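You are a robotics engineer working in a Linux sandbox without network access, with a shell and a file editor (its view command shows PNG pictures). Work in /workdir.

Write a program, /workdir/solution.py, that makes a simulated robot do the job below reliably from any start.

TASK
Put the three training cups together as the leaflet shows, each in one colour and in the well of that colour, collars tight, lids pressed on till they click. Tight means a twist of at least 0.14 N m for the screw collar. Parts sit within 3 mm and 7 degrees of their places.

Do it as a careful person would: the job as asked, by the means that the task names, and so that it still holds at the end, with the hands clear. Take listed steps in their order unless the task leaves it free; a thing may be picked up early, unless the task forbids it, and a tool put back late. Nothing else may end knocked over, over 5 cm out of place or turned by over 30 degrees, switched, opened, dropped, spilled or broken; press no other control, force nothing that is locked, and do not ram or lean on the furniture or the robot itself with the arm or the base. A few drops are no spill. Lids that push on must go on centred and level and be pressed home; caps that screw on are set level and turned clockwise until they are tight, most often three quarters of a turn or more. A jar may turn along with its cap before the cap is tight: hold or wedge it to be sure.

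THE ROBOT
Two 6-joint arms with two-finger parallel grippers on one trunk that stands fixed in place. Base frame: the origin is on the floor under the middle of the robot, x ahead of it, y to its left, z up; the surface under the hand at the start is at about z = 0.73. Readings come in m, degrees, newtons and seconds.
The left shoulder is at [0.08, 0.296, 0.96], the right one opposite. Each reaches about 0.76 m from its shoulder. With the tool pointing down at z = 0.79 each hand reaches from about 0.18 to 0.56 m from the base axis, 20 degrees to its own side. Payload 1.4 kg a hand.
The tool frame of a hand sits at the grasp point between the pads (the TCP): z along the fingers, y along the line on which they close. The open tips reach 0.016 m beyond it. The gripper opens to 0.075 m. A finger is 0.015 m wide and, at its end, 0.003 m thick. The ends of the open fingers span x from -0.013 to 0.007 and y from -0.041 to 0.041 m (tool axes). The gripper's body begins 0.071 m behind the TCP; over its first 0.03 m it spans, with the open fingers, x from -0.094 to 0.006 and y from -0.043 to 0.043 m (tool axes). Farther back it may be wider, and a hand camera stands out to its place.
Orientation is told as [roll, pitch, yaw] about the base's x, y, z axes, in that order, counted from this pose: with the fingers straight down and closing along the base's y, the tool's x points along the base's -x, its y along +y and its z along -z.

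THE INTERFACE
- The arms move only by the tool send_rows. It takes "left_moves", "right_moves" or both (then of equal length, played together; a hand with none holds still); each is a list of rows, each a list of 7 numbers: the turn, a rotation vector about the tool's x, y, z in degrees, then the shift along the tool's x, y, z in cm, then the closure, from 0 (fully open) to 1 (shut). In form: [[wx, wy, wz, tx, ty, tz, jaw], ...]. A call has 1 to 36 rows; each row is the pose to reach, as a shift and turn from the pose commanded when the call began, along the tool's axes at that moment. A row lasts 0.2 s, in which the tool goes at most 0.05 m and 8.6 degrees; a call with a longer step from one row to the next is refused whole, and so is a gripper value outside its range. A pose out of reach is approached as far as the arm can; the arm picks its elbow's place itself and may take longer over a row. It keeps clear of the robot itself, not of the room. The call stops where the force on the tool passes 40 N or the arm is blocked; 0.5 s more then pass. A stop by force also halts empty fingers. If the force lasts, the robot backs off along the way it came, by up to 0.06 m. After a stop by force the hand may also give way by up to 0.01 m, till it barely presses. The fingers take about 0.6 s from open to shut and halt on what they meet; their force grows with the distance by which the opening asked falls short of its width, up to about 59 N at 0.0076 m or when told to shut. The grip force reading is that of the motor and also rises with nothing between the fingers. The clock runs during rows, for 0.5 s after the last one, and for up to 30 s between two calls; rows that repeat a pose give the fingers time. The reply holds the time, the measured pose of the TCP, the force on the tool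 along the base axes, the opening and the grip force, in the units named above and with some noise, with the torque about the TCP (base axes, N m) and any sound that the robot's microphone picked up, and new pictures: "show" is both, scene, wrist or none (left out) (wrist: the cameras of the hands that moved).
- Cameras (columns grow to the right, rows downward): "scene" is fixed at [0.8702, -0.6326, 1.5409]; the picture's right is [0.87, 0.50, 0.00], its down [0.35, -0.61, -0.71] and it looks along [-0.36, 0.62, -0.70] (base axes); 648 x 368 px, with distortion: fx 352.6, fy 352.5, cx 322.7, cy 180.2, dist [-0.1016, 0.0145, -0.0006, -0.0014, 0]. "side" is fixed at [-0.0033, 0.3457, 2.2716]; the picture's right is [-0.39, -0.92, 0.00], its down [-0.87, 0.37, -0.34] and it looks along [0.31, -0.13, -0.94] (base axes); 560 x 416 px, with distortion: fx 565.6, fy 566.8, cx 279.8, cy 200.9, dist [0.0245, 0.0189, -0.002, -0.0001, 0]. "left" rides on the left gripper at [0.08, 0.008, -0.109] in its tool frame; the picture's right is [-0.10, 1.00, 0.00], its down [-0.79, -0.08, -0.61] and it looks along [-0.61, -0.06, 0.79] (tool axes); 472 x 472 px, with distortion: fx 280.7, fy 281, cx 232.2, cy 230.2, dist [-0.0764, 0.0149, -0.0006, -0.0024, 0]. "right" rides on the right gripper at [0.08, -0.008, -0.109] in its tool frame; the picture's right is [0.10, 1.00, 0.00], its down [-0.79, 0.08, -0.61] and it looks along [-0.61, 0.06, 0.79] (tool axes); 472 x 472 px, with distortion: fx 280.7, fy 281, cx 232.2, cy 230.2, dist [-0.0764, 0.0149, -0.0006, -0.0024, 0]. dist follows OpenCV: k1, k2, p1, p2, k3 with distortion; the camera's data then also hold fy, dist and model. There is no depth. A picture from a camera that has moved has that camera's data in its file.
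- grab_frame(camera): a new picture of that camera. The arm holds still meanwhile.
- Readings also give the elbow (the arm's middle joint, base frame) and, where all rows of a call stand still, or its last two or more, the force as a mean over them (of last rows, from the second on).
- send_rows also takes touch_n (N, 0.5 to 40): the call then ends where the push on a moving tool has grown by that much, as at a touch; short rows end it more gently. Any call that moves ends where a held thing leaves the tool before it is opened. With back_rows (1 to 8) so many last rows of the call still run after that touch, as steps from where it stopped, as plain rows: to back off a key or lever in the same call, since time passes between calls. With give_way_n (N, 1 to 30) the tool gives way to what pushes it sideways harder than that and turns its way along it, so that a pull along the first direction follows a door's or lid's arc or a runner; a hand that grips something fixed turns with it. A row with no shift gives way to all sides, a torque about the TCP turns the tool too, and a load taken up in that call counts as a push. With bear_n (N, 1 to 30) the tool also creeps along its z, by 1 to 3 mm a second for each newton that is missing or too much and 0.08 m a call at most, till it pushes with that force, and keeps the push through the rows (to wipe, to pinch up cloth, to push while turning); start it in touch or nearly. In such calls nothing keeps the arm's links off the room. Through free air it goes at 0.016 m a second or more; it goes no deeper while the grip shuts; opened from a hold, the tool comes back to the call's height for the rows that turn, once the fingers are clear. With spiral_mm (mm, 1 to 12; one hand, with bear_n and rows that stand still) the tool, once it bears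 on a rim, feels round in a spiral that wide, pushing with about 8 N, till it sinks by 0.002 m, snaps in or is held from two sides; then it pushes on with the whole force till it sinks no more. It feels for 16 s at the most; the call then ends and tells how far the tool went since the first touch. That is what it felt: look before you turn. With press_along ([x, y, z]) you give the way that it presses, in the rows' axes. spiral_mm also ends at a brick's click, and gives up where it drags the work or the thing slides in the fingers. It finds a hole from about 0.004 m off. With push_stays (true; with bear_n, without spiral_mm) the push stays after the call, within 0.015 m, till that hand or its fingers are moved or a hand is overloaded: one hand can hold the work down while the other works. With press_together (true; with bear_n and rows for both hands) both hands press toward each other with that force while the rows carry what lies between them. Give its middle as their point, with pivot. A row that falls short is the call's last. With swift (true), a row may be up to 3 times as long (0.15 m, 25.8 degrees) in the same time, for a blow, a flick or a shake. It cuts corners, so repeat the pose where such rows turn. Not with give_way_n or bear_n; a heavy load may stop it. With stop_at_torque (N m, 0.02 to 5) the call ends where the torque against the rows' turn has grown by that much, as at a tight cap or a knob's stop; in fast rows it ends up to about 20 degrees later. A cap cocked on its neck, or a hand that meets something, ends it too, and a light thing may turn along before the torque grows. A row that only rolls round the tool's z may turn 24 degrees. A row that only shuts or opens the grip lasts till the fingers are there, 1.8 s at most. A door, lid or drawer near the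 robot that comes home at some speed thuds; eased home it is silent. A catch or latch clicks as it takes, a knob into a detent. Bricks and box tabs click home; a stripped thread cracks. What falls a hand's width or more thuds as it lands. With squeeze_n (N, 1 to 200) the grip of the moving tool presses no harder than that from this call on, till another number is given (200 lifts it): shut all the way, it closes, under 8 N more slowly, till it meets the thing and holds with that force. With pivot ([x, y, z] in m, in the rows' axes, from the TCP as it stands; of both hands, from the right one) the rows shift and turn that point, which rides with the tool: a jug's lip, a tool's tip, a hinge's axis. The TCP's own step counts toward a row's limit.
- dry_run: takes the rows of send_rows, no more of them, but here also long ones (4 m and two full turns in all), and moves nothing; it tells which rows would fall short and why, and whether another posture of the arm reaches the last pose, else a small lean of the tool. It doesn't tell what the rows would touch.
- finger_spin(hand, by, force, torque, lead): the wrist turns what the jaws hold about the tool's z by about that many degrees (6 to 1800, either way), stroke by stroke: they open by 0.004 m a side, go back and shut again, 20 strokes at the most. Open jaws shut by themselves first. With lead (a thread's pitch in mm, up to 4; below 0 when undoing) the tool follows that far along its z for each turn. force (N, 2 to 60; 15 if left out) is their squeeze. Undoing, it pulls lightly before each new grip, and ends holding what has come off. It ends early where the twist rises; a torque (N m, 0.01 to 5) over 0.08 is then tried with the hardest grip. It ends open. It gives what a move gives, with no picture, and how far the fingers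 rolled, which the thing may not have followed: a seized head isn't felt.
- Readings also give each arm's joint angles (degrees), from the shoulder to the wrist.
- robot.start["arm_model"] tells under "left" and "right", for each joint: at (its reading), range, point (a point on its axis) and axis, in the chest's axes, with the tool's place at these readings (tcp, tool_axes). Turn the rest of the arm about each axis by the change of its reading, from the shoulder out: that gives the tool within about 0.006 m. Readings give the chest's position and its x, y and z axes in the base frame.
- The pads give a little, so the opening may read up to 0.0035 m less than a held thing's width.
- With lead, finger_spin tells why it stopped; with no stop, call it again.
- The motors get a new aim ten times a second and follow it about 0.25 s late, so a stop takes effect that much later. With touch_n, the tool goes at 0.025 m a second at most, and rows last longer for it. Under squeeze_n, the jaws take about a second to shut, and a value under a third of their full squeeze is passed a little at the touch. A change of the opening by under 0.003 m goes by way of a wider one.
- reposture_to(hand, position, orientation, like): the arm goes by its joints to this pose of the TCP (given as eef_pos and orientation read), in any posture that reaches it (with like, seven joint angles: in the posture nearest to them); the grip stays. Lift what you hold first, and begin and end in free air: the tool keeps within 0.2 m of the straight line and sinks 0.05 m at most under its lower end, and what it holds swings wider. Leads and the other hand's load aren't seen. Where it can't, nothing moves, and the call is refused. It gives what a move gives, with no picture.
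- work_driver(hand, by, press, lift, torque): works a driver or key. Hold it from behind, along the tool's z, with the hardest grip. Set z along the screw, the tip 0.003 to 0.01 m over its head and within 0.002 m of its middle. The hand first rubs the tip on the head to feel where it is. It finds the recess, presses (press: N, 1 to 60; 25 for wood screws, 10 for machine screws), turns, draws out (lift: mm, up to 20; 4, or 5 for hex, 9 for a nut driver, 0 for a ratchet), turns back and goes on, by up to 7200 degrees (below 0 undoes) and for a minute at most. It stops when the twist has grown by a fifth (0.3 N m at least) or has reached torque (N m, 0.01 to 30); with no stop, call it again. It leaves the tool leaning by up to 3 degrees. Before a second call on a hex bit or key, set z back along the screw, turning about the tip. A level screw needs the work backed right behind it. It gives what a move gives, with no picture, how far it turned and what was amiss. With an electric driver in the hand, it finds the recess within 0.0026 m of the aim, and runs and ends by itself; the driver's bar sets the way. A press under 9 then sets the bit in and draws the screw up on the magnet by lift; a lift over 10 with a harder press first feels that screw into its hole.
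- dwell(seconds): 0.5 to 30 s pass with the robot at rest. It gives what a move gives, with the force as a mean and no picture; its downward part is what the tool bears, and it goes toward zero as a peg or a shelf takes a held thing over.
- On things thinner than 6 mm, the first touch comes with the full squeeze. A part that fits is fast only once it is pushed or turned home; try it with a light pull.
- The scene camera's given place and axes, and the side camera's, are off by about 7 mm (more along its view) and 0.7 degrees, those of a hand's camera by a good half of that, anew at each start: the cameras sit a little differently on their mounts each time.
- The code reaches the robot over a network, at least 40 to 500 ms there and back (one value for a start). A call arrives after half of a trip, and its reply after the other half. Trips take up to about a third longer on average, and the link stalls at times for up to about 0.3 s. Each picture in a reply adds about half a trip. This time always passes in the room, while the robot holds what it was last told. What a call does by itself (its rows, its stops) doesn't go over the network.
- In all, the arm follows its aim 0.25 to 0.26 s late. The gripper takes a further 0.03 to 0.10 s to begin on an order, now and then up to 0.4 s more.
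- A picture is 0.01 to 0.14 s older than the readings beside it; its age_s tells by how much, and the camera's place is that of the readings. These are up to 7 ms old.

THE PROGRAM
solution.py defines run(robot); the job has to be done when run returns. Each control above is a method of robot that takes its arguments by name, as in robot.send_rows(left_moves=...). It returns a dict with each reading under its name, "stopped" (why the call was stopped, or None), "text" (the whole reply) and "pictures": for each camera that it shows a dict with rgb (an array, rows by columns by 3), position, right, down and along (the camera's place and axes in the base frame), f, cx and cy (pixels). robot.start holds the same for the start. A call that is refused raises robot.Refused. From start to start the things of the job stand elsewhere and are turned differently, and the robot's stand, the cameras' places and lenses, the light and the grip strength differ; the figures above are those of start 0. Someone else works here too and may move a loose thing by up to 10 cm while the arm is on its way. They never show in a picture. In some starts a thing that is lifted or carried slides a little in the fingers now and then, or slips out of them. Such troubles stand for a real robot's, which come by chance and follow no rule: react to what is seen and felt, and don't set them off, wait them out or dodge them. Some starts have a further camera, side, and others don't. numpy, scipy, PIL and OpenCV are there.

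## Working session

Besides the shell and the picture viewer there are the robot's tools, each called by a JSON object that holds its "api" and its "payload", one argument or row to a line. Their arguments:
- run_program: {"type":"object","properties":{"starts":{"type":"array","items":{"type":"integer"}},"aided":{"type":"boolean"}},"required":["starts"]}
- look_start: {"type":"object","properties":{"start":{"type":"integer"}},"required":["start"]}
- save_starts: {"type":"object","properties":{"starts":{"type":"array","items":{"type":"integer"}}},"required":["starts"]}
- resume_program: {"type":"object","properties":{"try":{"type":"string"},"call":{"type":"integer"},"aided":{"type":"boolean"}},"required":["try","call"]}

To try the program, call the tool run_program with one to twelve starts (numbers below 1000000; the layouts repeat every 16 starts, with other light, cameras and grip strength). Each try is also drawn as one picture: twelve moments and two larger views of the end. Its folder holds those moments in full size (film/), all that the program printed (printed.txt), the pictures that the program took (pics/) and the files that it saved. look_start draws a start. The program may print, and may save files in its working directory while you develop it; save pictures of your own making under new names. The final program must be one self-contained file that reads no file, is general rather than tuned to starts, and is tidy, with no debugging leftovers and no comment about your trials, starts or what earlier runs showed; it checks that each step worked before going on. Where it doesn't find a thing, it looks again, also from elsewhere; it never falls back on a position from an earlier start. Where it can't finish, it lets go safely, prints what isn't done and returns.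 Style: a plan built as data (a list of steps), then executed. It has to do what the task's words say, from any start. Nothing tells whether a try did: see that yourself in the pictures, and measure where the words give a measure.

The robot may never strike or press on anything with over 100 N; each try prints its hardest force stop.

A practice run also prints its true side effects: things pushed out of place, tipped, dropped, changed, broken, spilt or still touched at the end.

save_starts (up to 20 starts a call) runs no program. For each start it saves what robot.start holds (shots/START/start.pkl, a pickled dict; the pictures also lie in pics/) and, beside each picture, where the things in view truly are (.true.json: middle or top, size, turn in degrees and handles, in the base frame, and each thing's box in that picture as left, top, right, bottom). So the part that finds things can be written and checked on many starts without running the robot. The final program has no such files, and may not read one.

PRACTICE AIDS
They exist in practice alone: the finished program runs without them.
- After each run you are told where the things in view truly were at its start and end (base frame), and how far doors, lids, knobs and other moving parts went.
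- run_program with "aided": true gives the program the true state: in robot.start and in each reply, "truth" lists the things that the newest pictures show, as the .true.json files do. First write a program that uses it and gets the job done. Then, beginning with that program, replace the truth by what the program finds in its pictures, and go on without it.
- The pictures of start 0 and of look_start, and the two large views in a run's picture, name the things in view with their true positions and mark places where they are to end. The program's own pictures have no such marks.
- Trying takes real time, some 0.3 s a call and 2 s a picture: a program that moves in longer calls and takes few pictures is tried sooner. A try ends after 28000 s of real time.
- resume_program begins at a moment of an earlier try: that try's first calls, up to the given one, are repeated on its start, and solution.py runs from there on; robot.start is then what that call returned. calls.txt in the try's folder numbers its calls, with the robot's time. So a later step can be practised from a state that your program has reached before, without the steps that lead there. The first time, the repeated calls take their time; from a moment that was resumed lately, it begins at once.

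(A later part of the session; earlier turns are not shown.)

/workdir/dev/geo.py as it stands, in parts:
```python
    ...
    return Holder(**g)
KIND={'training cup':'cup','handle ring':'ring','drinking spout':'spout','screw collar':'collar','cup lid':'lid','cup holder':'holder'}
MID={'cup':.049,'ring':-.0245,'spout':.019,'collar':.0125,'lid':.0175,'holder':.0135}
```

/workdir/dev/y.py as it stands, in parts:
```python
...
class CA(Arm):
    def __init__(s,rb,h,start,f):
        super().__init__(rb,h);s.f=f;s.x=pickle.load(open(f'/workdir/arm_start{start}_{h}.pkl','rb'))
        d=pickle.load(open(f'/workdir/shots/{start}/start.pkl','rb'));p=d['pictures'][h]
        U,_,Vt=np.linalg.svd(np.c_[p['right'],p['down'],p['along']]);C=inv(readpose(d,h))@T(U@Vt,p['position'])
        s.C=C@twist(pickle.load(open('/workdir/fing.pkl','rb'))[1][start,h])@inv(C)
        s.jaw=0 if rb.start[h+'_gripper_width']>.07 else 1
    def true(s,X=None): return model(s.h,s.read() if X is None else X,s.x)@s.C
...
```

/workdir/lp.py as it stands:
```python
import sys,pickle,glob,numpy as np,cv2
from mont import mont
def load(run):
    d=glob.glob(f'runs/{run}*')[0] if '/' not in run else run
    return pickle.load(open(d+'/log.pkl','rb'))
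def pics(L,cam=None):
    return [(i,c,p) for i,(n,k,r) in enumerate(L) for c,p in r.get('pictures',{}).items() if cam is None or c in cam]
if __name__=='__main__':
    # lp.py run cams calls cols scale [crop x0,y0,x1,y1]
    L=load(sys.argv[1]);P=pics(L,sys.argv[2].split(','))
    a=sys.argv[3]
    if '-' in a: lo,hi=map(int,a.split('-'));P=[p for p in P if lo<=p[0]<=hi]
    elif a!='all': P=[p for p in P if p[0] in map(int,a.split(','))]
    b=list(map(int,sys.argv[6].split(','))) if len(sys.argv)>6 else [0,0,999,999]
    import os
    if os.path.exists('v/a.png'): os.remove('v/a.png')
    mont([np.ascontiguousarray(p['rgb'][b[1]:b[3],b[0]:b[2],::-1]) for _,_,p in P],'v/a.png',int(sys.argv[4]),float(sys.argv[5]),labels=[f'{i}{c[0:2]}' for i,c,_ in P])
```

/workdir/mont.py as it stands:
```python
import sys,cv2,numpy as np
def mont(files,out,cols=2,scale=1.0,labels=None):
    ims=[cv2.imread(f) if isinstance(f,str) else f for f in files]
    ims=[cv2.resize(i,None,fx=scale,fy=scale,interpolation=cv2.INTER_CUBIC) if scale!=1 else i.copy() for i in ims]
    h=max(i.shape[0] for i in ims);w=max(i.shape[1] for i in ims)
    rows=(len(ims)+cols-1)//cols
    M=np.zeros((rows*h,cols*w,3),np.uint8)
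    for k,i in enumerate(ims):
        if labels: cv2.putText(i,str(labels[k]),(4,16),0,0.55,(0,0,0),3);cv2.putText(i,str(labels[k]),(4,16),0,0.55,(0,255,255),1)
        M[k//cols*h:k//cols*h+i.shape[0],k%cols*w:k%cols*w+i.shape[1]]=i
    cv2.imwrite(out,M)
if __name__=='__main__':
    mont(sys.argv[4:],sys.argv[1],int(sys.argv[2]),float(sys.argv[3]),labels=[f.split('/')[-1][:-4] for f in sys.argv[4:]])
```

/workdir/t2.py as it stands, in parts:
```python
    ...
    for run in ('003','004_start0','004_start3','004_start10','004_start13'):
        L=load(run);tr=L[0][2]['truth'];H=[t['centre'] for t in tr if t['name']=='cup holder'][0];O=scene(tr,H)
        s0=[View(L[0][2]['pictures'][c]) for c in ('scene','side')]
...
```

View /workdir/v/a.png

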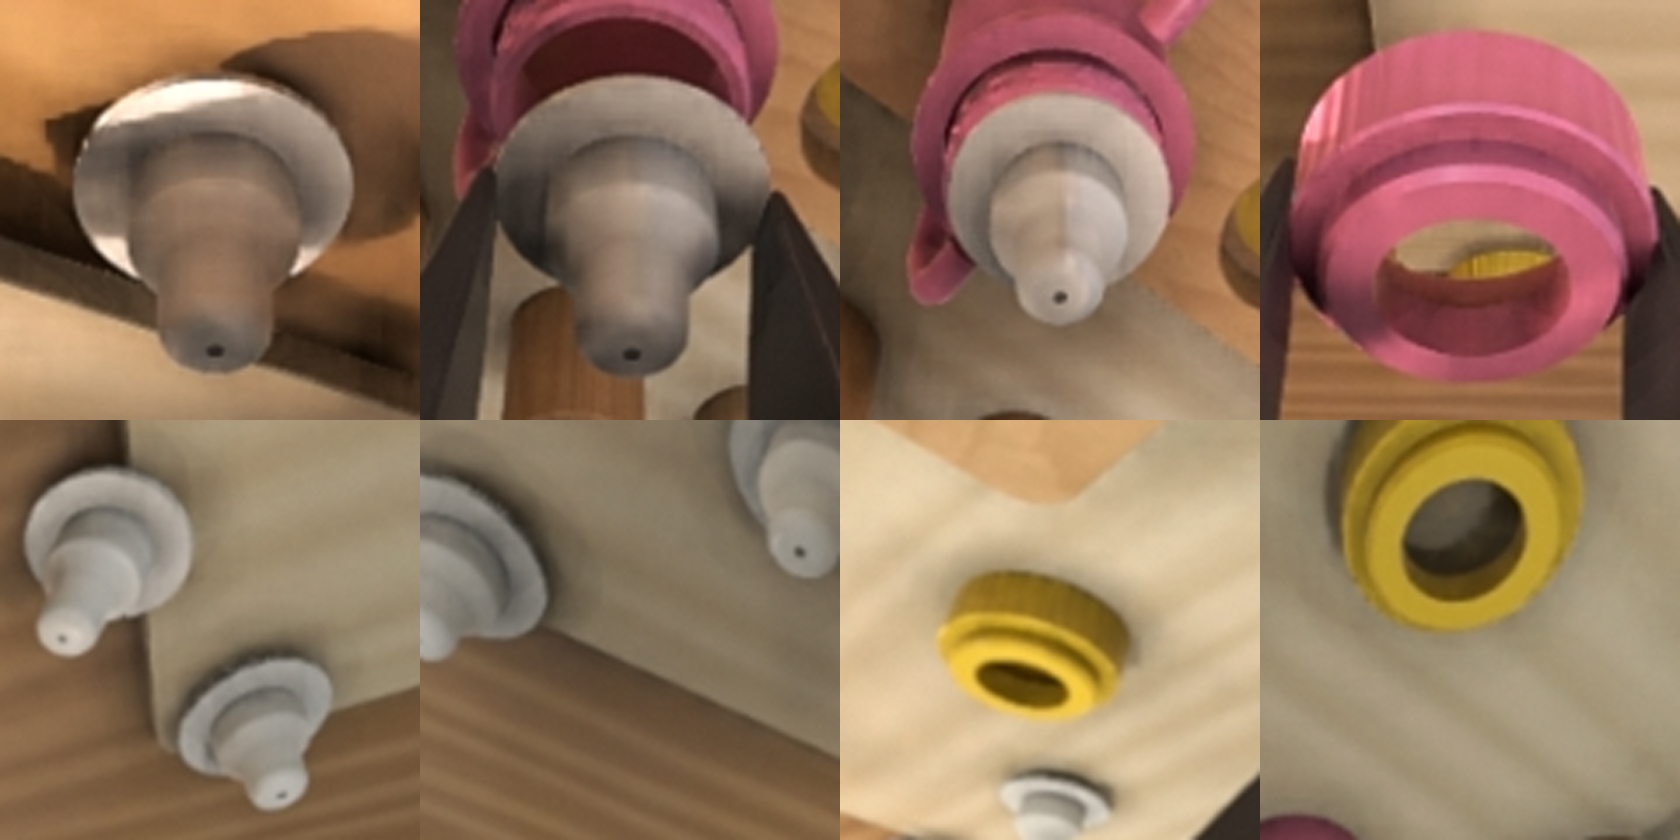

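```bash
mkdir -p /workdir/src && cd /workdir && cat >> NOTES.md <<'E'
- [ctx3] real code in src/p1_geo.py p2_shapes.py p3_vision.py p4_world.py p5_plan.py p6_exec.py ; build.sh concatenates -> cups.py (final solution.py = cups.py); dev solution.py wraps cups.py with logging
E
cat > src/p1_geo.py <<'E'
"""Put three training cups together in their holder with a two-armed robot.

The hand cameras find the parts by fitting their outlines to picture edges. One
Kalman filter holds the parts' poses and the arms' reading errors. The job is a
list of steps; each is planned from the newest estimate, done, and checked.
"""
import math
from collections import namedtuple
from dataclasses import dataclass

import cv2
import numpy as np
from scipy.spatial import cKDTree
from scipy.spatial.transform import Rotation

MM = 1e-3
DEG = math.pi / 180
UP = np.array([0.0, 0.0, 1.0])

TABLE_Z = 0.730
BOARD_Z = 0.741
TEAL, YELLOW, PINK, WHITE = range(4)
COLOUR_NAMES = ("teal", "yellow", "pink", "white")


class Trouble(Exception):
    """A step did not go as planned."""


# ---------------------------------------------------------------- geometry

def unit(v):
    return v / (np.linalg.norm(v, axis=-1, keepdims=True) + 1e-12)


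def cross(a, b):
    a, b = np.asarray(a, float), np.asarray(b, float)
    return a[..., [1, 2, 0]] * b[..., [2, 0, 1]] - a[..., [2, 0, 1]] * b[..., [1, 2, 0]]


def turn(vector):
    return cv2.Rodrigues(np.asarray(vector, float))[0]


def turn_vector(matrix):
    return Rotation.from_matrix(matrix).as_rotvec()


def frame(axes=None, origin=(0, 0, 0)):
    pose = np.eye(4)
    if axes is not None:
        pose[:3, :3] = axes
    pose[:3, 3] = origin
    return pose


def shift(x=0.0, y=0.0, z=0.0):
    return frame(origin=(x, y, z))


def spin(angle):
    return frame(turn((0, 0, angle)))


def inverse(pose):
    return frame(pose[:3, :3].T, -pose[:3, :3].T @ pose[:3, 3])


def carry(pose, points):
    """Points moved by one pose or by a stack of poses."""
    return points @ np.swapaxes(pose[..., :3, :3], -1, -2) + pose[..., None, :3, 3]


def nudge(pose, step):
    """The pose shifted by step[:3] and turned about its own origin by step[3:]."""
    return frame(turn(step[3:]) @ pose[:3, :3], pose[:3, 3] + step[:3])


def offset(pose, base):
    """The step that nudges base onto pose."""
    return np.r_[pose[:3, 3] - base[:3, 3], turn_vector(pose[:3, :3] @ base[:3, :3].T)]


def lever(arm):
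    """Matrix that turns a step about one point into the step about a point `arm` away."""
    matrix = np.eye(6)
    matrix[:3, 3:] = cross(arm, np.eye(3))
    return matrix


def tilt_of(pose):
    return math.acos(np.clip(pose[2, 2], -1, 1))


def heading_of(pose):
    """Direction of the pose's y axis seen from above, counted from the base's y."""
    return math.atan2(-pose[0, 1], pose[1, 1])


def wrapped(angle, period=2 * math.pi):
    return (angle + period / 2) % period - period / 2


def spread(across, height, tilt, heading):
    """Covariance of a pose from its standard deviations."""
    return np.diag(np.array([across, across, height, tilt, tilt, heading]) ** 2)


# ---------------------------------------------------------------- arm kinematics

SIDES = {"left": 1, "right": -1}
POINTING_DOWN = np.diag([-1.0, 1.0, -1.0])
JOINT_RANGE = np.array([[-148, 148], [-88, 118], [2, 175], [-88, 88], [2, 178], [-118, 118]]) * DEG
UPPER_ARM, FOREARM, WRIST_LINK = 0.264, np.array([0.245, 0.0, 0.06]), 0.074
WRIST_TO_TCP = np.array([-0.044, 0.0, -0.1663])


def shoulder(side):
    return np.array([0.06, 0.3 * SIDES[side], 0.96])


def hand_axes(heading, pitch):
    """Tool axes with the fingers pointing `pitch` out from straight down, toward `heading`."""
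    return turn((0, 0, heading)) @ turn((0, -pitch, 0)) @ POINTING_DOWN


def chain(side, q):
    """Tool pose, joint axes and points on them for the joint angles q."""
    sign = SIDES[side]
    links = (((0, 0, -sign), q[0], (0.02, 0, 0)),
             ((0, 1, 0), q[1], (0, 0, UPPER_ARM)),
             ((0, 1, 0), q[2] - math.pi / 2, FOREARM),
             ((0, 1, 0), q[3] - math.pi / 2, (0, 0, -WRIST_LINK)),
             ((sign, 0, 0), q[4] - math.pi / 2, (0, 0, 0)),
             ((0, 0, sign), q[5], WRIST_TO_TCP))
    rotation, point, axes, points = np.eye(3), shoulder(side), [], []
    for axis, angle, link in links:
        axes.append(rotation @ axis)
        points.append(point)
        rotation = rotation @ turn(np.multiply(axis, angle))
        point = point + rotation @ link
    return frame(rotation @ POINTING_DOWN, point), np.array(axes), np.array(points)


def joints(side, pose):
    """Joint angles for one tool pose or a stack, and the shoulder-to-wrist stretch."""
    sign = SIDES[side]
    axes = pose[..., :3, :3] @ POINTING_DOWN
    wrist = pose[..., :3, 3] - axes @ WRIST_TO_TCP - shoulder(side)
    swing = np.arctan2(wrist[..., 1], wrist[..., 0])
    cos, sin = np.cos(swing)[..., None], np.sin(swing)[..., None]
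    ahead = cos * axes[..., 0, :] + sin * axes[..., 1, :]
    aside = cos * axes[..., 1, :] - sin * axes[..., 0, :]
    pitch = np.arctan2(ahead[..., 2], axes[..., 2, 2])
    out = np.hypot(wrist[..., 0], wrist[..., 1]) - 0.02 + WRIST_LINK * np.sin(pitch)
    rise = wrist[..., 2] + WRIST_LINK * np.cos(pitch)
    stretch, fore = np.hypot(out, rise), np.linalg.norm(FOREARM)
    bend = np.arccos(np.clip((stretch ** 2 - UPPER_ARM ** 2 - fore ** 2) / (2 * UPPER_ARM * fore), -1, 1))
    lift = np.arctan2(out, rise) - np.arctan2(fore * np.sin(bend), UPPER_ARM + fore * np.cos(bend))
    elbow = bend + math.atan2(FOREARM[2], FOREARM[0])
    q = np.stack([-sign * swing, lift, elbow, pitch - lift - elbow + math.pi,
                  math.pi / 2 - sign * np.arcsin(np.clip(aside[..., 2], -1, 1)),
                  sign * np.arctan2(aside[..., 0], aside[..., 1])], -1)
    return q, stretch


def jacobian(side, pose):
    """Step of the tool for each joint's turn (6 x 6), and the joints' points."""
    _, axes, points = chain(side, joints(side, pose)[0])
    return np.r_[cross(axes, pose[:3, 3] - points).T, axes.T], points


def tool_reading(reply, side):
    axes = Rotation.from_euler("xyz", reply[side + "_orientation"], degrees=True).as_matrix()
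    return frame(axes @ POINTING_DOWN, reply[side + "_eef_pos"])


# The true tool pose is the reading nudged by error_basis @ errors. The errors are: the
# tool's seat (6), joint zeros (6), sag under gravity (4), the stand (6), and a small
# remainder (6) that is forgotten as the arm moves on.
ERROR_MEAN = np.r_[np.zeros(6), np.array([0, -0.6, 0.6, 1.5, 0.3, 0]) * DEG,
                   np.array([2.2, -2.4, 6.5, 6.3]) * DEG,
                   np.array([6, 0, -8]) * MM, np.array([0, -0.7, 0]) * DEG, np.zeros(6)]
ERROR_SIZE = np.r_[[3 * MM] * 3, [0.5 * DEG] * 3, np.array([0.5, 1, 1, 2.2, 2, 2.2]) * DEG,
                   np.array([1.5, 3, 3.5, 3.5]) * DEG,
                   [7 * MM] * 3, [0.5 * DEG] * 3, [0.6 * MM] * 3, [0.15 * DEG] * 3]
ERROR_COUNT = len(ERROR_MEAN)


def error_basis(side, pose):
    columns, points = jacobian(side, pose)
    hand = pose[:3, 3] - 0.13 * pose[:3, 2]
    loads = ((1, (0.6 * points[2] + 0.5 * points[3] + 0.5 * hand) / 1.6),
             (2, (points[3] + hand) / 2), (3, hand), (4, hand))
    sag = [columns[:, j] * (cross(centre - points[j], -UP) @ columns[3:, j]) for j, centre in loads]
    return np.c_[np.kron(np.eye(2), pose[:3, :3]), columns, np.array(sag).T,
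                 lever(pose[:3, 3] - points[0]), np.eye(6)]

E
cat > src/p2_shapes.py <<'E'

# ---------------------------------------------------------------- shapes

def circle(count):
    angles = (np.arange(count) + 0.5) * 2 * math.pi / count
    return np.c_[np.cos(angles), np.sin(angles), np.zeros(count)]


def along(a, b, spacing):
    """Evenly spaced points between a and b."""
    count = max(1, round(np.linalg.norm(b - a) / spacing))
    return a + (b - a) * (np.arange(count)[:, None] + 0.5) / count


def box_points(low, high, spacing):
    """Points on the faces of a box."""
    ticks = [np.linspace(a, b, int((b - a) / spacing) + 2) for a, b in zip(low, high)]
    grid = np.stack(np.meshgrid(*ticks), -1).reshape(-1, 3)
    return grid[(np.isclose(grid, low) | np.isclose(grid, high)).any(1)]


class Shape:
    """A solid of revolution about z from its (radius, height) profile, with optional handles."""
    CELL = 0.25 * MM
    TUBE = 4 * MM

    def __init__(self, profile, handle=()):
        self.profile = np.array(profile, float) * MM
        self.handle = np.array(handle, float).reshape(-1, 2) * MM
        ends = np.roll(self.profile, -1, 0)
        normals = unit((ends - self.profile)[:, ::-1] * (1, -1))
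        self.section = np.zeros((520, 160), np.uint8)
        corners = np.round((self.profile + (0, 0.01)) / self.CELL * 16).astype(np.int32)
        cv2.fillPoly(self.section, [corners], 1, shift=4)

        out, rims, flanks = circle(56), [], []
        for i, (radius, height) in enumerate(self.profile):
            before, after = normals[i - 1], normals[i]
            if radius > MM:
                convex = before[0] * after[1] > before[1] * after[0]
                rims.append(np.c_[radius * out + height * UP, before[0] * out + before[1] * UP,
                                  after[0] * out + after[1] * UP, cross(UP, out),
                                  np.tile([convex, before @ after < 0.5], (len(out), 1))])
            if after[0] > 0.2:
                flanks += [[*point, *after, sign] for sign in (1, -1)
                           for point in along(self.profile[i], ends[i], 3 * MM)]
        self.rims, self.flanks = np.concatenate(rims), np.array(flanks)

        tubes = [[0, sign * y, z, 0, sign * (b - a)[0], (b - a)[1]] for sign in (1, -1)
                 for a, b in zip(self.handle, self.handle[1:]) for y, z in along(a, b, 3 * MM)]
        self.tubes = np.array(tubes).reshape(-1, 6)
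        sketch = np.full((200, 160), 255, np.uint8)
        cv2.polylines(sketch, [np.round((self.handle + (0, 0.08)) * 2000).astype(np.int32)], False, 0)
        self.tube_distance = cv2.distanceTransform(sketch, cv2.DIST_L2, 5) / 2000

        self.skin, self.cloud = self.surface(1.8 * MM), self.surface(4 * MM)
        self.centre = UP * (self.skin[:, 2].min() + self.skin[:, 2].max()) / 2
        self.radius = np.linalg.norm(self.skin - self.centre, axis=1).max() + MM

    def surface(self, spacing):
        patches = []
        for a, b in zip(self.profile, np.roll(self.profile, -1, 0)):
            if a[0] + b[0] > MM:
                for radius, height in np.r_[[a], along(a, b, spacing)]:
                    patches.append(radius * circle(int(2 * math.pi * radius / spacing) + 1) + height * UP)
        for a, b in zip(self.handle, self.handle[1:]):
            normal = unit(np.array([0, a[1] - b[1], b[0] - a[0]]))
            hoop = self.TUBE * circle(int(0.026 / spacing)) @ np.array([(1, 0, 0), normal, (0, 0, 0)])
            for y, z in along(a, b + unit(b - a) * 3 * MM, spacing):
                patches += [(hoop + (0, y, z)) * (1, sign, 1) for sign in (1, -1)]
        return np.concatenate(patches)

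    def contains(self, points):
        x, y, z = np.moveaxis(points, -1, 0)
        column = np.minimum(np.sqrt(x * x + y * y) / self.CELL + 0.5, 159).astype(int)
        solid = self.section[np.clip((z + 0.01) / self.CELL + 0.5, 0, 519).astype(int), column] > 0
        if len(self.handle):
            gap = self.tube_distance[np.clip((z + 0.08) * 2000 + 0.5, 0, 199).astype(int),
                                     np.minimum(np.abs(y) * 2000 + 0.5, 159).astype(int)]
            solid |= gap * gap + x * x < (self.TUBE - 0.4 * MM) ** 2
        return solid

    def outline(self, eye, colour):
        """Edge points that face the eye: places, tangents, normals, silhouette flags, colours."""
        point, before, after, tangent, (convex, sharp) = *np.split(self.rims[:, :12], 4, 1), self.rims[:, 12:].T > 0
        first, second = (((eye - point) * normal).sum(1) > 0 for normal in (before, after))
        grazed = convex & (first != second)
        rims = np.c_[point, tangent, unit(before + after), grazed][grazed | (sharp & first & second)]

        radius, height, out, up, sign = self.flanks.T
        cos = (radius - up * (eye[2] - height) / out) / max(math.hypot(eye[0], eye[1]), 1e-6)
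        angle = math.atan2(eye[1], eye[0]) + sign * np.arccos(np.clip(cos, -1, 1))
        x, y = np.cos(angle), np.sin(angle)
        flanks = np.c_[radius * x, radius * y, height, -up * x, -up * y, out,
                       out * x, out * y, up, np.ones(len(x))][np.abs(cos) < 1]

        point, tangent = self.tubes[:, :3], unit(self.tubes[:, 3:])
        normal = unit(cross(tangent, eye - point))
        tubes = [np.c_[point + self.TUBE * n, tangent, n, np.ones(len(n))] for n in (normal, -normal)]
        rows = np.concatenate([rims, flanks, *tubes])
        return rows[:, :3], rows[:, 3:6], rows[:, 6:9], rows[:, 9] > 0, np.full(len(rows), colour)


class HolderShape:
    """The wooden holder: three wells, each with a coloured floor and a coloured dot."""
    HALF = np.array([42 * MM, 145 * MM])
    TOP, FLOOR, WELL, PITCH = 27 * MM, 7.4 * MM, 27 * MM, 95 * MM
    handle = ()

    def __init__(self):
        rows = []
        for colour in (TEAL, YELLOW, PINK):
            well = self.well(colour)
            for centre, radius, count, tint in ((well * (1, 1, 0) + self.TOP * UP, self.WELL, 48, -1),
                                                (well + 0.1 * MM * UP, 20 * MM, 40, colour),
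                                                ((-34.3 * MM, well[1], self.TOP + 0.1 * MM), 4.7 * MM, 16, colour)):
                out = circle(count)
                rows.append(np.c_[centre + radius * out, cross(UP, out), out if tint >= 0 else -out,
                                  np.full(count, tint)])
        for out in np.array([(1, 0, 0), (-1, 0, 0), (0, 1, 0), (0, -1, 0)], float):
            middle = out * np.r_[self.HALF, 0] + self.TOP * UP
            half = cross(UP, out) * np.r_[self.HALF - 15 * MM, 0]
            rows.append(np.array([[*point, *unit(half), *out, -1]
                                  for point in along(middle - half, middle + half, 6 * MM)]))
        self.rows = np.concatenate(rows)
        self.cloud = box_points(np.r_[-self.HALF, 0], np.r_[self.HALF, self.TOP], 6 * MM)
        self.centre, self.radius = UP * self.TOP / 2, 0.152

    def well(self, colour):
        return np.array([0, self.PITCH * (1 - colour), self.FLOOR])

    def contains(self, points):
        x, y, z = np.moveaxis(points, -1, 0)
        aside = y - np.clip(np.round(y / self.PITCH), -1, 1) * self.PITCH
        hollow = (x * x + aside * aside < self.WELL ** 2) & (z > self.FLOOR)
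        return (np.abs(x) < self.HALF[0]) & (np.abs(y) < self.HALF[1]) & (z > 0) & (z < self.TOP) & ~hollow

    def outline(self, eye, colour):
        rows = self.rows
        return rows[:, :3], rows[:, 3:6], rows[:, 6:9], rows[:, 9] >= 0, rows[:, 9].astype(int)


def blocks(shape, starts, directions, length=1.0):
    """Which of the rays, given in the shape's frame, run into it."""
    middle = ((shape.centre - starts) * directions).sum(1)
    square = shape.radius ** 2 - ((shape.centre - starts) ** 2).sum(1) + middle ** 2
    half = np.sqrt(np.maximum(square, 0))
    near, far = np.maximum(middle - half, 0.8 * MM), np.minimum(middle + half, length)
    hit = (square > 0) & (far > near)
    if hit.any():
        depth = near[hit, None] + (far - near)[hit, None] * np.linspace(0, 1, 56) ** 1.3
        hit[hit] = shape.contains(starts[hit, None] + depth[..., None] * directions[hit, None]).any(1)
    return hit


SHAPES = {
    "cup": Shape([(0, 0), (24, 0), (25.8, 2), (25.8, 80), (20.9, 80), (20.9, 98), (18.2, 98), (18.2, 3), (0, 3)]),
    "ring": Shape([(22.2, 0), (28, 0), (28, 4.2), (22.2, 4.2)],
                  [(30, 0.3), (45.5, -1.4), (50.4, -17.9), (50.3, -25.2), (43.2, -51)]),
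    "spout": Shape([(0, 0), (16, 0), (16, 6), (21, 6), (21, 7.8), (12.6, 7.8), (12.4, 17), (8, 24),
                    (7.5, 34), (6.3, 36.7), (3.5, 38), (0, 38)]),
    "collar": Shape([(22, 0), (26.1, 0), (26.1, 17.2), (20.6, 17.2), (20.6, 25), (13.4, 25), (13.4, 16), (22, 16)]),
    "lid": Shape([(22, 0), (24.7, 0), (24.7, 26.2), (24, 29.6), (22.1, 32.4), (19.3, 34.3), (15.9, 35),
                  (0, 35), (0, 32), (22, 29)]),
    "peg": Shape([(0, 0), (25.5, 0), (25.5, 55), (21, 55), (21, 62), (0, 62)]),
    "holder": HolderShape(),
}
ASSEMBLY = ("cup", "ring", "spout", "collar", "lid")
FALLEN_RING = 65 * DEG

# Ways a part may lie: (tilt, number of directions to try, over which angle).
LIES = {
    "cup": ((0, 1, 360), (90, 24, 360)),
    "ring": ((0, 18, 180), (65, 36, 360), (180, 18, 180)),
    "spout": ((0, 1, 360), (22, 6, 360), (115, 12, 360)),
    "collar": ((0, 1, 360), (20, 6, 360), (90, 12, 360), (180, 1, 360)),
    "lid": ((0, 1, 360), (20, 6, 360), (90, 12, 360), (180, 1, 360)),
}


def resting(kind, tilt, heading, level, x=0.0, y=0.0):
    """Pose of a part that touches the given level, its middle over (x, y)."""
    shape, axes = SHAPES[kind], turn((0, 0, heading)) @ turn((0, tilt, 0))
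    middle = axes @ shape.centre
    return frame(axes, (x - middle[0], y - middle[1], level - (shape.cloud @ axes[2]).min()))

E
cat > src/p3_vision.py <<'E'

# ---------------------------------------------------------------- pictures

# A finger's outline as the hand camera sees it (tool axes; y counts from the pad).
FINGER = np.array([(6, 23.7, -50), (5.8, 7.6, -10.7), (6.2, 2.5, 16), (5.5, 0, 16),
                   (-6.5, 0, 16), (-35.7, 0, -25), (-70, 0, -50)]) * MM
GRIPPER_BODY_ROW = 0.71
EDGE_NOISE = 0.6

Edges = namedtuple("Edges", "points rays normals weights silhouette counted")
Match = namedtuple("Match", "pose quality count information pull middle")


def soft_step(x):
    return 1 / (1 + np.exp(-np.clip(x, -30, 30)))


def sample(image, places):
    places = places.astype(np.float32)
    return cv2.remap(image, places[..., 0], places[..., 1], cv2.INTER_LINEAR, borderMode=cv2.BORDER_REPLICATE)


def finger_outline(opening, sign):
    return (FINGER + (0, opening / 2, 0)) * (1, sign, 1)


def peak_offsets(strength, score, steps):
    """For each row: the sub-pixel place of its best scoring peak, and that peak's column."""
    rows, best = np.arange(len(score)), score.argmax(1)
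    before, top, after = (strength[rows, best + k] for k in range(3))
    bend = np.minimum(before - 2 * top + after, -1e-6)
    return steps[best] + 0.5 * np.clip(0.5 * (before - after) / bend, -0.5, 0.5), best


class View:
    """One picture of a hand camera, with the readings that belong to it."""

    def __init__(self, reply, side):
        picture = reply["pictures"][side]
        self.side, self.reading = side, tool_reading(reply, side)
        self.opening = reply[side + "_gripper_width"]
        self.rgb = np.asarray(picture["rgb"], np.float32)
        self.height, self.width = self.rgb.shape[:2]
        self.focal = picture["f"]
        self.matrix = np.array([[self.focal, 0, picture["cx"]],
                                [0, picture.get("fy", self.focal), picture["cy"]], [0, 0, 1]])
        self.distortion = np.array(picture.get("dist", np.zeros(5)), float)
        u, _, v = np.linalg.svd(np.c_[picture["right"], picture["down"], picture["along"]])
        self.stated_mount = inverse(self.reading) @ frame(u @ v, picture["position"])
        self.camera = self.hidden = None

        red, green, blue = cv2.split(cv2.GaussianBlur(self.rgb, (0, 0), 0.6))
        teal = soft_step(((np.minimum(green, 1.15 * blue) - red) / (np.maximum(green, blue) + 20) - 0.28) / 0.04)
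        yellow = (soft_step(((green - blue) / (green + 20) - 0.52) / 0.04)
                  * soft_step((green / (red + 1) - 0.6) / 0.02) * soft_step((red - green) / 6))
        pink = (soft_step(((blue - green) / (red + 20) - 0.02) / 0.015)
                * soft_step(((red - green) / (red + 20) - 0.15) / 0.03))
        top = np.maximum(np.maximum(red, green), blue)
        grey = 1 - (top - np.minimum(np.minimum(red, green), blue)) / (top + 10)
        self.colours = cv2.merge([teal, yellow, pink, grey])

    def pixels(self, points):
        """Pixel places of points in the camera's frame."""
        depth = np.maximum(points[:, 2], MM)
        x, y = np.clip(points[:, 0] / depth, -1.6, 1.6), np.clip(points[:, 1] / depth, -1.6, 1.6)
        k1, k2, p1, p2, k3 = self.distortion
        square = x * x + y * y
        gain = 1 + square * (k1 + square * (k2 + square * k3))
        bent = np.stack([x * gain + 2 * p1 * x * y + p2 * (square + 2 * x * x),
                         y * gain + 2 * p2 * x * y + p1 * (square + 2 * y * y)], 1)
        return bent * np.diag(self.matrix)[:2] + self.matrix[:2, 2]

    def project(self, points):
        return self.pixels(carry(inverse(self.camera), points))

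    def rays(self, pixels):
        """Points at depth 1 (x and y only) behind the pixels."""
        flat = np.asarray(pixels, float).reshape(-1, 1, 2)
        return cv2.undistortPointsIter(flat, self.matrix, self.distortion, None, None, (3, 12, 1e-6)).reshape(-1, 2)

    def on_level(self, pixel, level):
        """Where the pixel's ray meets a level; far away if it never does."""
        ray = self.camera[:3, :3] @ np.r_[self.rays(pixel)[0], 1]
        return self.camera[:3, 3] + ray * (level - self.camera[2, 3]) / min(ray[2], -0.01)

    def hide_gripper(self, mount):
        self.hidden = np.zeros((self.height, self.width), np.uint8)
        self.hidden[int(GRIPPER_BODY_ROW * self.height):] = 1
        for sign in (1, -1):
            corners = self.pixels(carry(inverse(mount), finger_outline(self.opening, sign)))
            cv2.fillPoly(self.hidden, [np.round(corners).astype(np.int32)], 1)
        self.hidden = cv2.dilate(self.hidden, np.ones((5, 5), np.uint8))

    def shows(self, points):
        """Which points, in the camera's frame, lie in the picture and clear of the gripper."""
        pixels = self.pixels(points)
        shown = (points[:, 2] > 0.03) & (pixels > 3).all(1) & (pixels < (self.width - 4, self.height - 4)).all(1)
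        shown[shown] = self.hidden[pixels[shown, 1].astype(int), pixels[shown, 0].astype(int)] == 0
        return shown

    def profiles(self, image, pixels, normals, steps):
        """Values of the image across each edge, averaged a little along it."""
        places = pixels[:, None] + steps[:, None] * normals[:, None]
        aside = (normals[:, ::-1] * (1, -1))[:, None]
        return (sample(image, places) + sample(image, places + aside) + sample(image, places - aside)) / 3

    def lines(self, pixels, normals):
        """Edge lines through the pixels, undistorted: their rays and their normals in pixels."""
        rays = self.rays(pixels)
        run = unit(self.rays(pixels + normals[:, ::-1] * (1, -1)) - rays)
        return rays, run[:, ::-1] * (-self.focal, self.focal)

    def edges(self, shape, colour, pose, others, reach):
        """Picture edges within `reach` pixels of the shape's visible outline."""
        local = inverse(self.camera) @ pose
        eye = inverse(local)[:3, 3]
        outline = shape.outline(eye, colour)
        shown = self.shows(carry(local, outline[0]))
        point, tangent, normal, silhouette, tint = (column[shown] for column in outline)
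        sight = unit(eye - point)
        out = unit(cross(tangent, sight))
        out *= np.sign((out * normal).sum(1))[:, None]
        seen = ~blocks(shape, point + 0.5 * MM * (out + sight) + 0.3 * MM * normal, sight)
        backed = np.zeros(len(point), bool)
        for other, other_colour, other_pose in others:
            into = inverse(other_pose) @ pose
            back = sight @ into[:3, :3].T
            for margin in (-MM, MM):
                seen[seen] &= ~blocks(other, carry(into, (point + margin * out)[seen]), back[seen], np.linalg.norm(eye))
            if other_colour == colour:
                backed |= blocks(other, carry(into, point + MM * out), -back)
        if seen.sum() < 12:
            return None
        point, tangent, silhouette, tint, sight, out, backed = (
            column[seen] for column in (point, tangent, silhouette, tint, sight, out, backed))
        if colour is not None:
            silhouette = silhouette & ~backed & ~blocks(shape, point + 1.2 * MM * out, -sight)

        pixels = self.pixels(carry(local, point))
        normals = unit(self.pixels(carry(local, point + 0.1 * MM * tangent)) - pixels)[:, ::-1] * (1, -1)
        normals *= np.sign((normals * (self.pixels(carry(local, point + 0.1 * MM * out)) - pixels)).sum(1))[:, None]
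        steps = np.arange(-reach - 2, reach + 2.01, 0.5)
        colours = self.profiles(self.rgb, pixels, normals, steps)
        change = colours[:, 2:] - colours[:, :-2]
        change = np.linalg.norm(change - 0.45 * change.mean(2, keepdims=True), axis=2)
        strength = change[:, 2:-2] / 2 + (change[:, 1:-3] + change[:, 3:-1]) / 4
        rows = np.arange(len(point))
        member = sample(self.colours, pixels[:, None] + steps[:, None] * normals[:, None])[rows, :, tint]
        inner, outer = member[:, :-8], member[:, 8:]
        if colour == WHITE:
            fitting = np.where(silhouette[:, None], np.clip(0.35 + 6 * (inner - outer), 0.05, 1), 0.7)
            fitting *= soft_step((inner - 0.55) / 0.04)
        else:
            fitting = np.where(silhouette[:, None], np.clip(inner - outer, 0, 1), np.maximum(inner, outer))
            fitting[tint < 0] = 1
        middle = strength[:, 1:-1]
        fitting *= (middle >= strength[:, :-2]) & (middle > strength[:, 2:])
        steps = steps[4:-4]
        places, best = peak_offsets(strength, np.sqrt(middle) * fitting * np.exp(-0.5 * (steps / reach) ** 2), steps)
        top = middle[rows, best] ** 2
        weights = np.minimum(1.5 * fitting[rows, best], 1) * top / (top + 20)
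        rays, normals = self.lines(pixels + places[:, None] * normals, normals)
        return Edges(point, rays, normals, weights, silhouette, np.where(silhouette, 1.0, 0.4))


def misfit(edges, pose, camera):
    """Pixel distances of the outline from its edges, and their slopes for a nudge of the pose."""
    arms = edges.points @ pose[:3, :3].T
    seen = carry(inverse(camera), arms + pose[:3, 3])
    rays = seen[:, :2] / seen[:, 2:]
    slope = np.c_[edges.normals, -(rays * edges.normals).sum(1)] / seen[:, 2:] @ camera[:3, :3].T
    return ((rays - edges.rays) * edges.normals).sum(1), np.c_[slope, cross(arms, slope)]


def align(find_edges, pose, doubt, camera, reaches):
    """Move a pose, within its covariance `doubt`, until its outline lies on the picture's edges."""
    start, prior = pose, np.linalg.inv(doubt)
    for reach in reaches:
        edges = find_edges(pose, reach)
        if edges is None:
            return None
        for stage in range(4):
            error, slope = misfit(edges, pose, camera)
            width = 0.4 + reach / (2 + stage)
            weights = edges.weights * edges.counted / (EDGE_NOISE * (1 + (error / width) ** 2)) ** 2
            information, pull = slope.T @ (slope * weights[:, None]), -slope.T @ (weights * error)
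            step = np.linalg.solve(information + prior, pull - prior @ offset(pose, start))
            pose, error, pull = nudge(pose, step), error + slope @ step, pull - information @ step
    found = edges.weights * np.exp(-0.5 * (error / 0.9) ** 2)
    return Match(pose, found @ edges.counted / edges.counted.sum(), edges.counted.sum(), information, pull,
                 carry(pose, edges.points).mean(0))


def match_shape(view, shape, colour, pose, doubt, others, reaches):
    """Fit a shape to the picture; `others` are (shape, colour, pose) of what may hide it."""
    def sight(other, other_pose):
        ray = carry(other_pose, other.centre[None])[0] - view.camera[:3, 3]
        return unit(ray), math.asin(min(1.0, other.radius / np.linalg.norm(ray)))

    ray, size = sight(shape, pose)
    near = []
    for other in others:
        other_ray, other_size = sight(other[0], other[2])
        if ray @ other_ray > math.cos(size + other_size):
            near.append(other)
    return align(lambda at, reach: view.edges(shape, colour, at, near, reach), pose, doubt, view.camera, reaches)


def find_mount(view):
    """The camera's true seat on its hand, from the outline of the fingers."""
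    brightness = view.rgb.mean(2)
    points, tangents, signs = [], [], []
    for sign in (1, -1):
        corners = finger_outline(view.opening, sign)[:-1]
        for a, b in zip(corners, corners[1:]):
            for point in along(a, b, 2.5 * MM):
                points.append(point)
                tangents.append(unit(b - a))
                signs.append(sign)
    points, tangents, signs = np.array(points), np.array(tangents), np.array(signs)

    def find_edges(tool, reach):
        pixels = view.pixels(carry(tool, points))
        normals = unit(view.pixels(carry(tool, points + 0.1 * MM * tangents)) - pixels)[:, ::-1] * (-1, 1)
        normals *= signs[:, None]
        steps = np.arange(-reach - 1, reach + 1.01, 0.5)
        values = view.profiles(brightness, pixels, normals, steps)
        rise = values[:, 2:] - values[:, :-2]
        middle, steps = rise[:, 1:-1], steps[2:-2]
        score = middle / (values[:, 2:-2] + 10) * (middle >= rise[:, 2:]) * (middle >= rise[:, :-2])
        places, best = peak_offsets(rise, score * np.exp(-0.5 * (steps / reach) ** 2), steps)
        top = np.maximum(middle[np.arange(len(best)), best], 0) ** 2
        rays, normals = view.lines(pixels + places[:, None] * normals, normals)
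        return Edges(points, rays, normals, top / (top + 36), signs > 0, np.ones(len(points)))

    tool = inverse(view.stated_mount)
    about = lever(tool[:3, 3])
    doubt = about @ spread(3 * MM, 4 * MM, 0.25 * DEG, 0.25 * DEG) @ about.T
    match = align(find_edges, tool, doubt, np.eye(4), (20, 16, 12, 8, 6, 4, 3, 3))
    return inverse(match.pose), match.quality


def stamp(view, shape, pose, corner, size, scale):
    """The shape's silhouette on a grid of `size` cells of `scale` pixels that begins at `corner`."""
    cells = ((view.project(carry(pose, shape.skin)) - corner) / scale + 0.5).astype(int)
    cells = cells[(cells >= 0).all(1) & (cells < size).all(1)]
    image = np.zeros((size, size), np.float32)
    image[cells[:, 1], cells[:, 0]] = 1
    return image


def blobs(mask, least):
    """Middles and areas of the mask's patches, largest first."""
    joined = cv2.dilate(mask.astype(np.uint8), np.ones((3, 3), np.uint8))
    _, _, stats, middles = cv2.connectedComponentsWithStats(joined)
    areas = stats[:, cv2.CC_STAT_AREA]
    return [(middles[i], areas[i]) for i in np.argsort(-areas) if i > 0 and areas[i] >= least]


def likely_poses(view, pixel, mask, unknown, kinds):
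    """(overlap, kind, pose) for each way a part may lie on the patch at `pixel`, best first."""
    size, border = 88, 16
    middle = view.on_level(pixel, BOARD_Z + 0.02)
    scale = 2.2 * MM * view.focal / carry(inverse(view.camera), middle[None])[0, 2]
    corner = pixel - scale * size / 2
    ticks = np.arange(-border, size + border) * scale
    places = np.stack(np.meshgrid(ticks + corner[0], ticks + corner[1]), -1).astype(np.float32)
    patch = cv2.remap(mask.astype(np.float32), places, None, cv2.INTER_LINEAR)
    known = np.maximum(patch, 1 - cv2.remap(unknown.astype(np.float32), places, None, cv2.INTER_LINEAR, borderValue=1))
    guesses = []
    for kind in kinds:
        shape = SHAPES[kind]
        for tilt, count, span in LIES[kind]:
            best = []
            for heading in np.arange(count) * span * DEG / count:
                pose = resting(kind, tilt * DEG, heading, (TABLE_Z + BOARD_Z) / 2)
                level = carry(pose, shape.centre[None])[0, 2]
                template = stamp(view, shape, shift(*view.on_level(pixel, level)[:2]) @ pose, corner, size, scale)
                halo = cv2.dilate(template, np.ones((9, 9), np.uint8))
                common, visible, around = (cv2.matchTemplate(a, b, cv2.TM_CCORR)
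                                           for a, b in ((patch, template), (known, template), (patch, halo)))
                overlap = common / (visible + around - common + 0.25 * (template.sum() - visible) + 5)
                _, score, _, cell = cv2.minMaxLoc(overlap)
                place = view.on_level(pixel + (np.array(cell) - border) * scale, level)
                best.append((score, kind, shift(*place[:2]) @ pose))
            guesses += sorted(best, key=lambda guess: -guess[0])[:2]
    return sorted(guesses, key=lambda guess: -guess[0])

E
cat > src/p4_world.py <<'E'

# ---------------------------------------------------------------- what is known of the world

GOOD_MATCH = {"holder": 0.45, "cup": 0.6, "ring": 0.55, "spout": 0.5, "collar": 0.6, "lid": 0.65}
PEG_PLACES = [(0.145, y) for y in (-0.09, 0.0, 0.09)]


@dataclass(eq=False)
class Part:
    kind: str
    colour: int
    index: int
    pose: np.ndarray = None
    sightings: int = 0
    misses: int = 0
    seen: Match = None

    @property
    def shape(self):
        return SHAPES[self.kind]

    @property
    def middle(self):
        return carry(self.pose, self.shape.centre[None])[0]

    @property
    def slot(self):
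        start = 2 * ERROR_COUNT + 6 * self.index
        return slice(start, start + 6)

    def __str__(self):
        return self.kind if self.colour in (None, WHITE) else f"{COLOUR_NAMES[self.colour]} {self.kind}"


class World:
    """Kalman filter over both arms' reading errors and the poses of all parts."""

    def __init__(self):
        self.holder = Part("holder", None, 0)
        self.parts = [self.holder]
        for kind in ASSEMBLY:
            for colour in (TEAL, YELLOW, PINK):
                self.parts.append(Part(kind, WHITE if kind == "spout" else colour, len(self.parts)))
        self.errors = {side: ERROR_MEAN.copy() for side in SIDES}
        self.error_slot = {side: slice(i * ERROR_COUNT, (i + 1) * ERROR_COUNT) for i, side in enumerate(SIDES)}
        self.mounts, self.last_reading = {}, {}
        self.board = None
        self.held = None
        self.doubt = np.diag(np.r_[ERROR_SIZE, ERROR_SIZE, np.ones(6 * len(self.parts))] ** 2)

    def true_pose(self, side, reading):
        return nudge(reading, error_basis(side, reading) @ self.errors[side])

    def reading_for(self, side, pose):
        """What the arm reads when its tool is truly at the pose."""
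        reading = pose
        for _ in range(3):
            reading = nudge(pose, -error_basis(side, reading) @ self.errors[side])
        return reading

    def loose(self):
        """The parts whose place is known and that no hand holds."""
        return [part for part in self.parts if part.pose is not None and part is not self.held]

    def missing(self):
        return [part for part in self.parts if part.pose is None]

    def pegs(self):
        return [] if self.board is None else [self.board @ shift(x, y) for x, y in PEG_PLACES]

    def solids(self, but=None):
        """(shape, colour, pose) of everything that can hide a part."""
        return ([(part.shape, part.colour, part.pose) for part in self.parts
                 if part.pose is not None and part is not but]
                + [(SHAPES["peg"], -1, pose) for pose in self.pegs()])

    def in_work_area(self, point):
        x, y = point[:2] if self.board is None else (point - self.board[:3, 3])[:2] + (0.48, 0)
        return 0.18 < point[0] and x < 0.765 and -0.65 < y < 0.5

    def put(self, part, pose, doubt):
        """Forget what was known of the part and give it a new pose."""
        part.pose, part.misses = pose, 0
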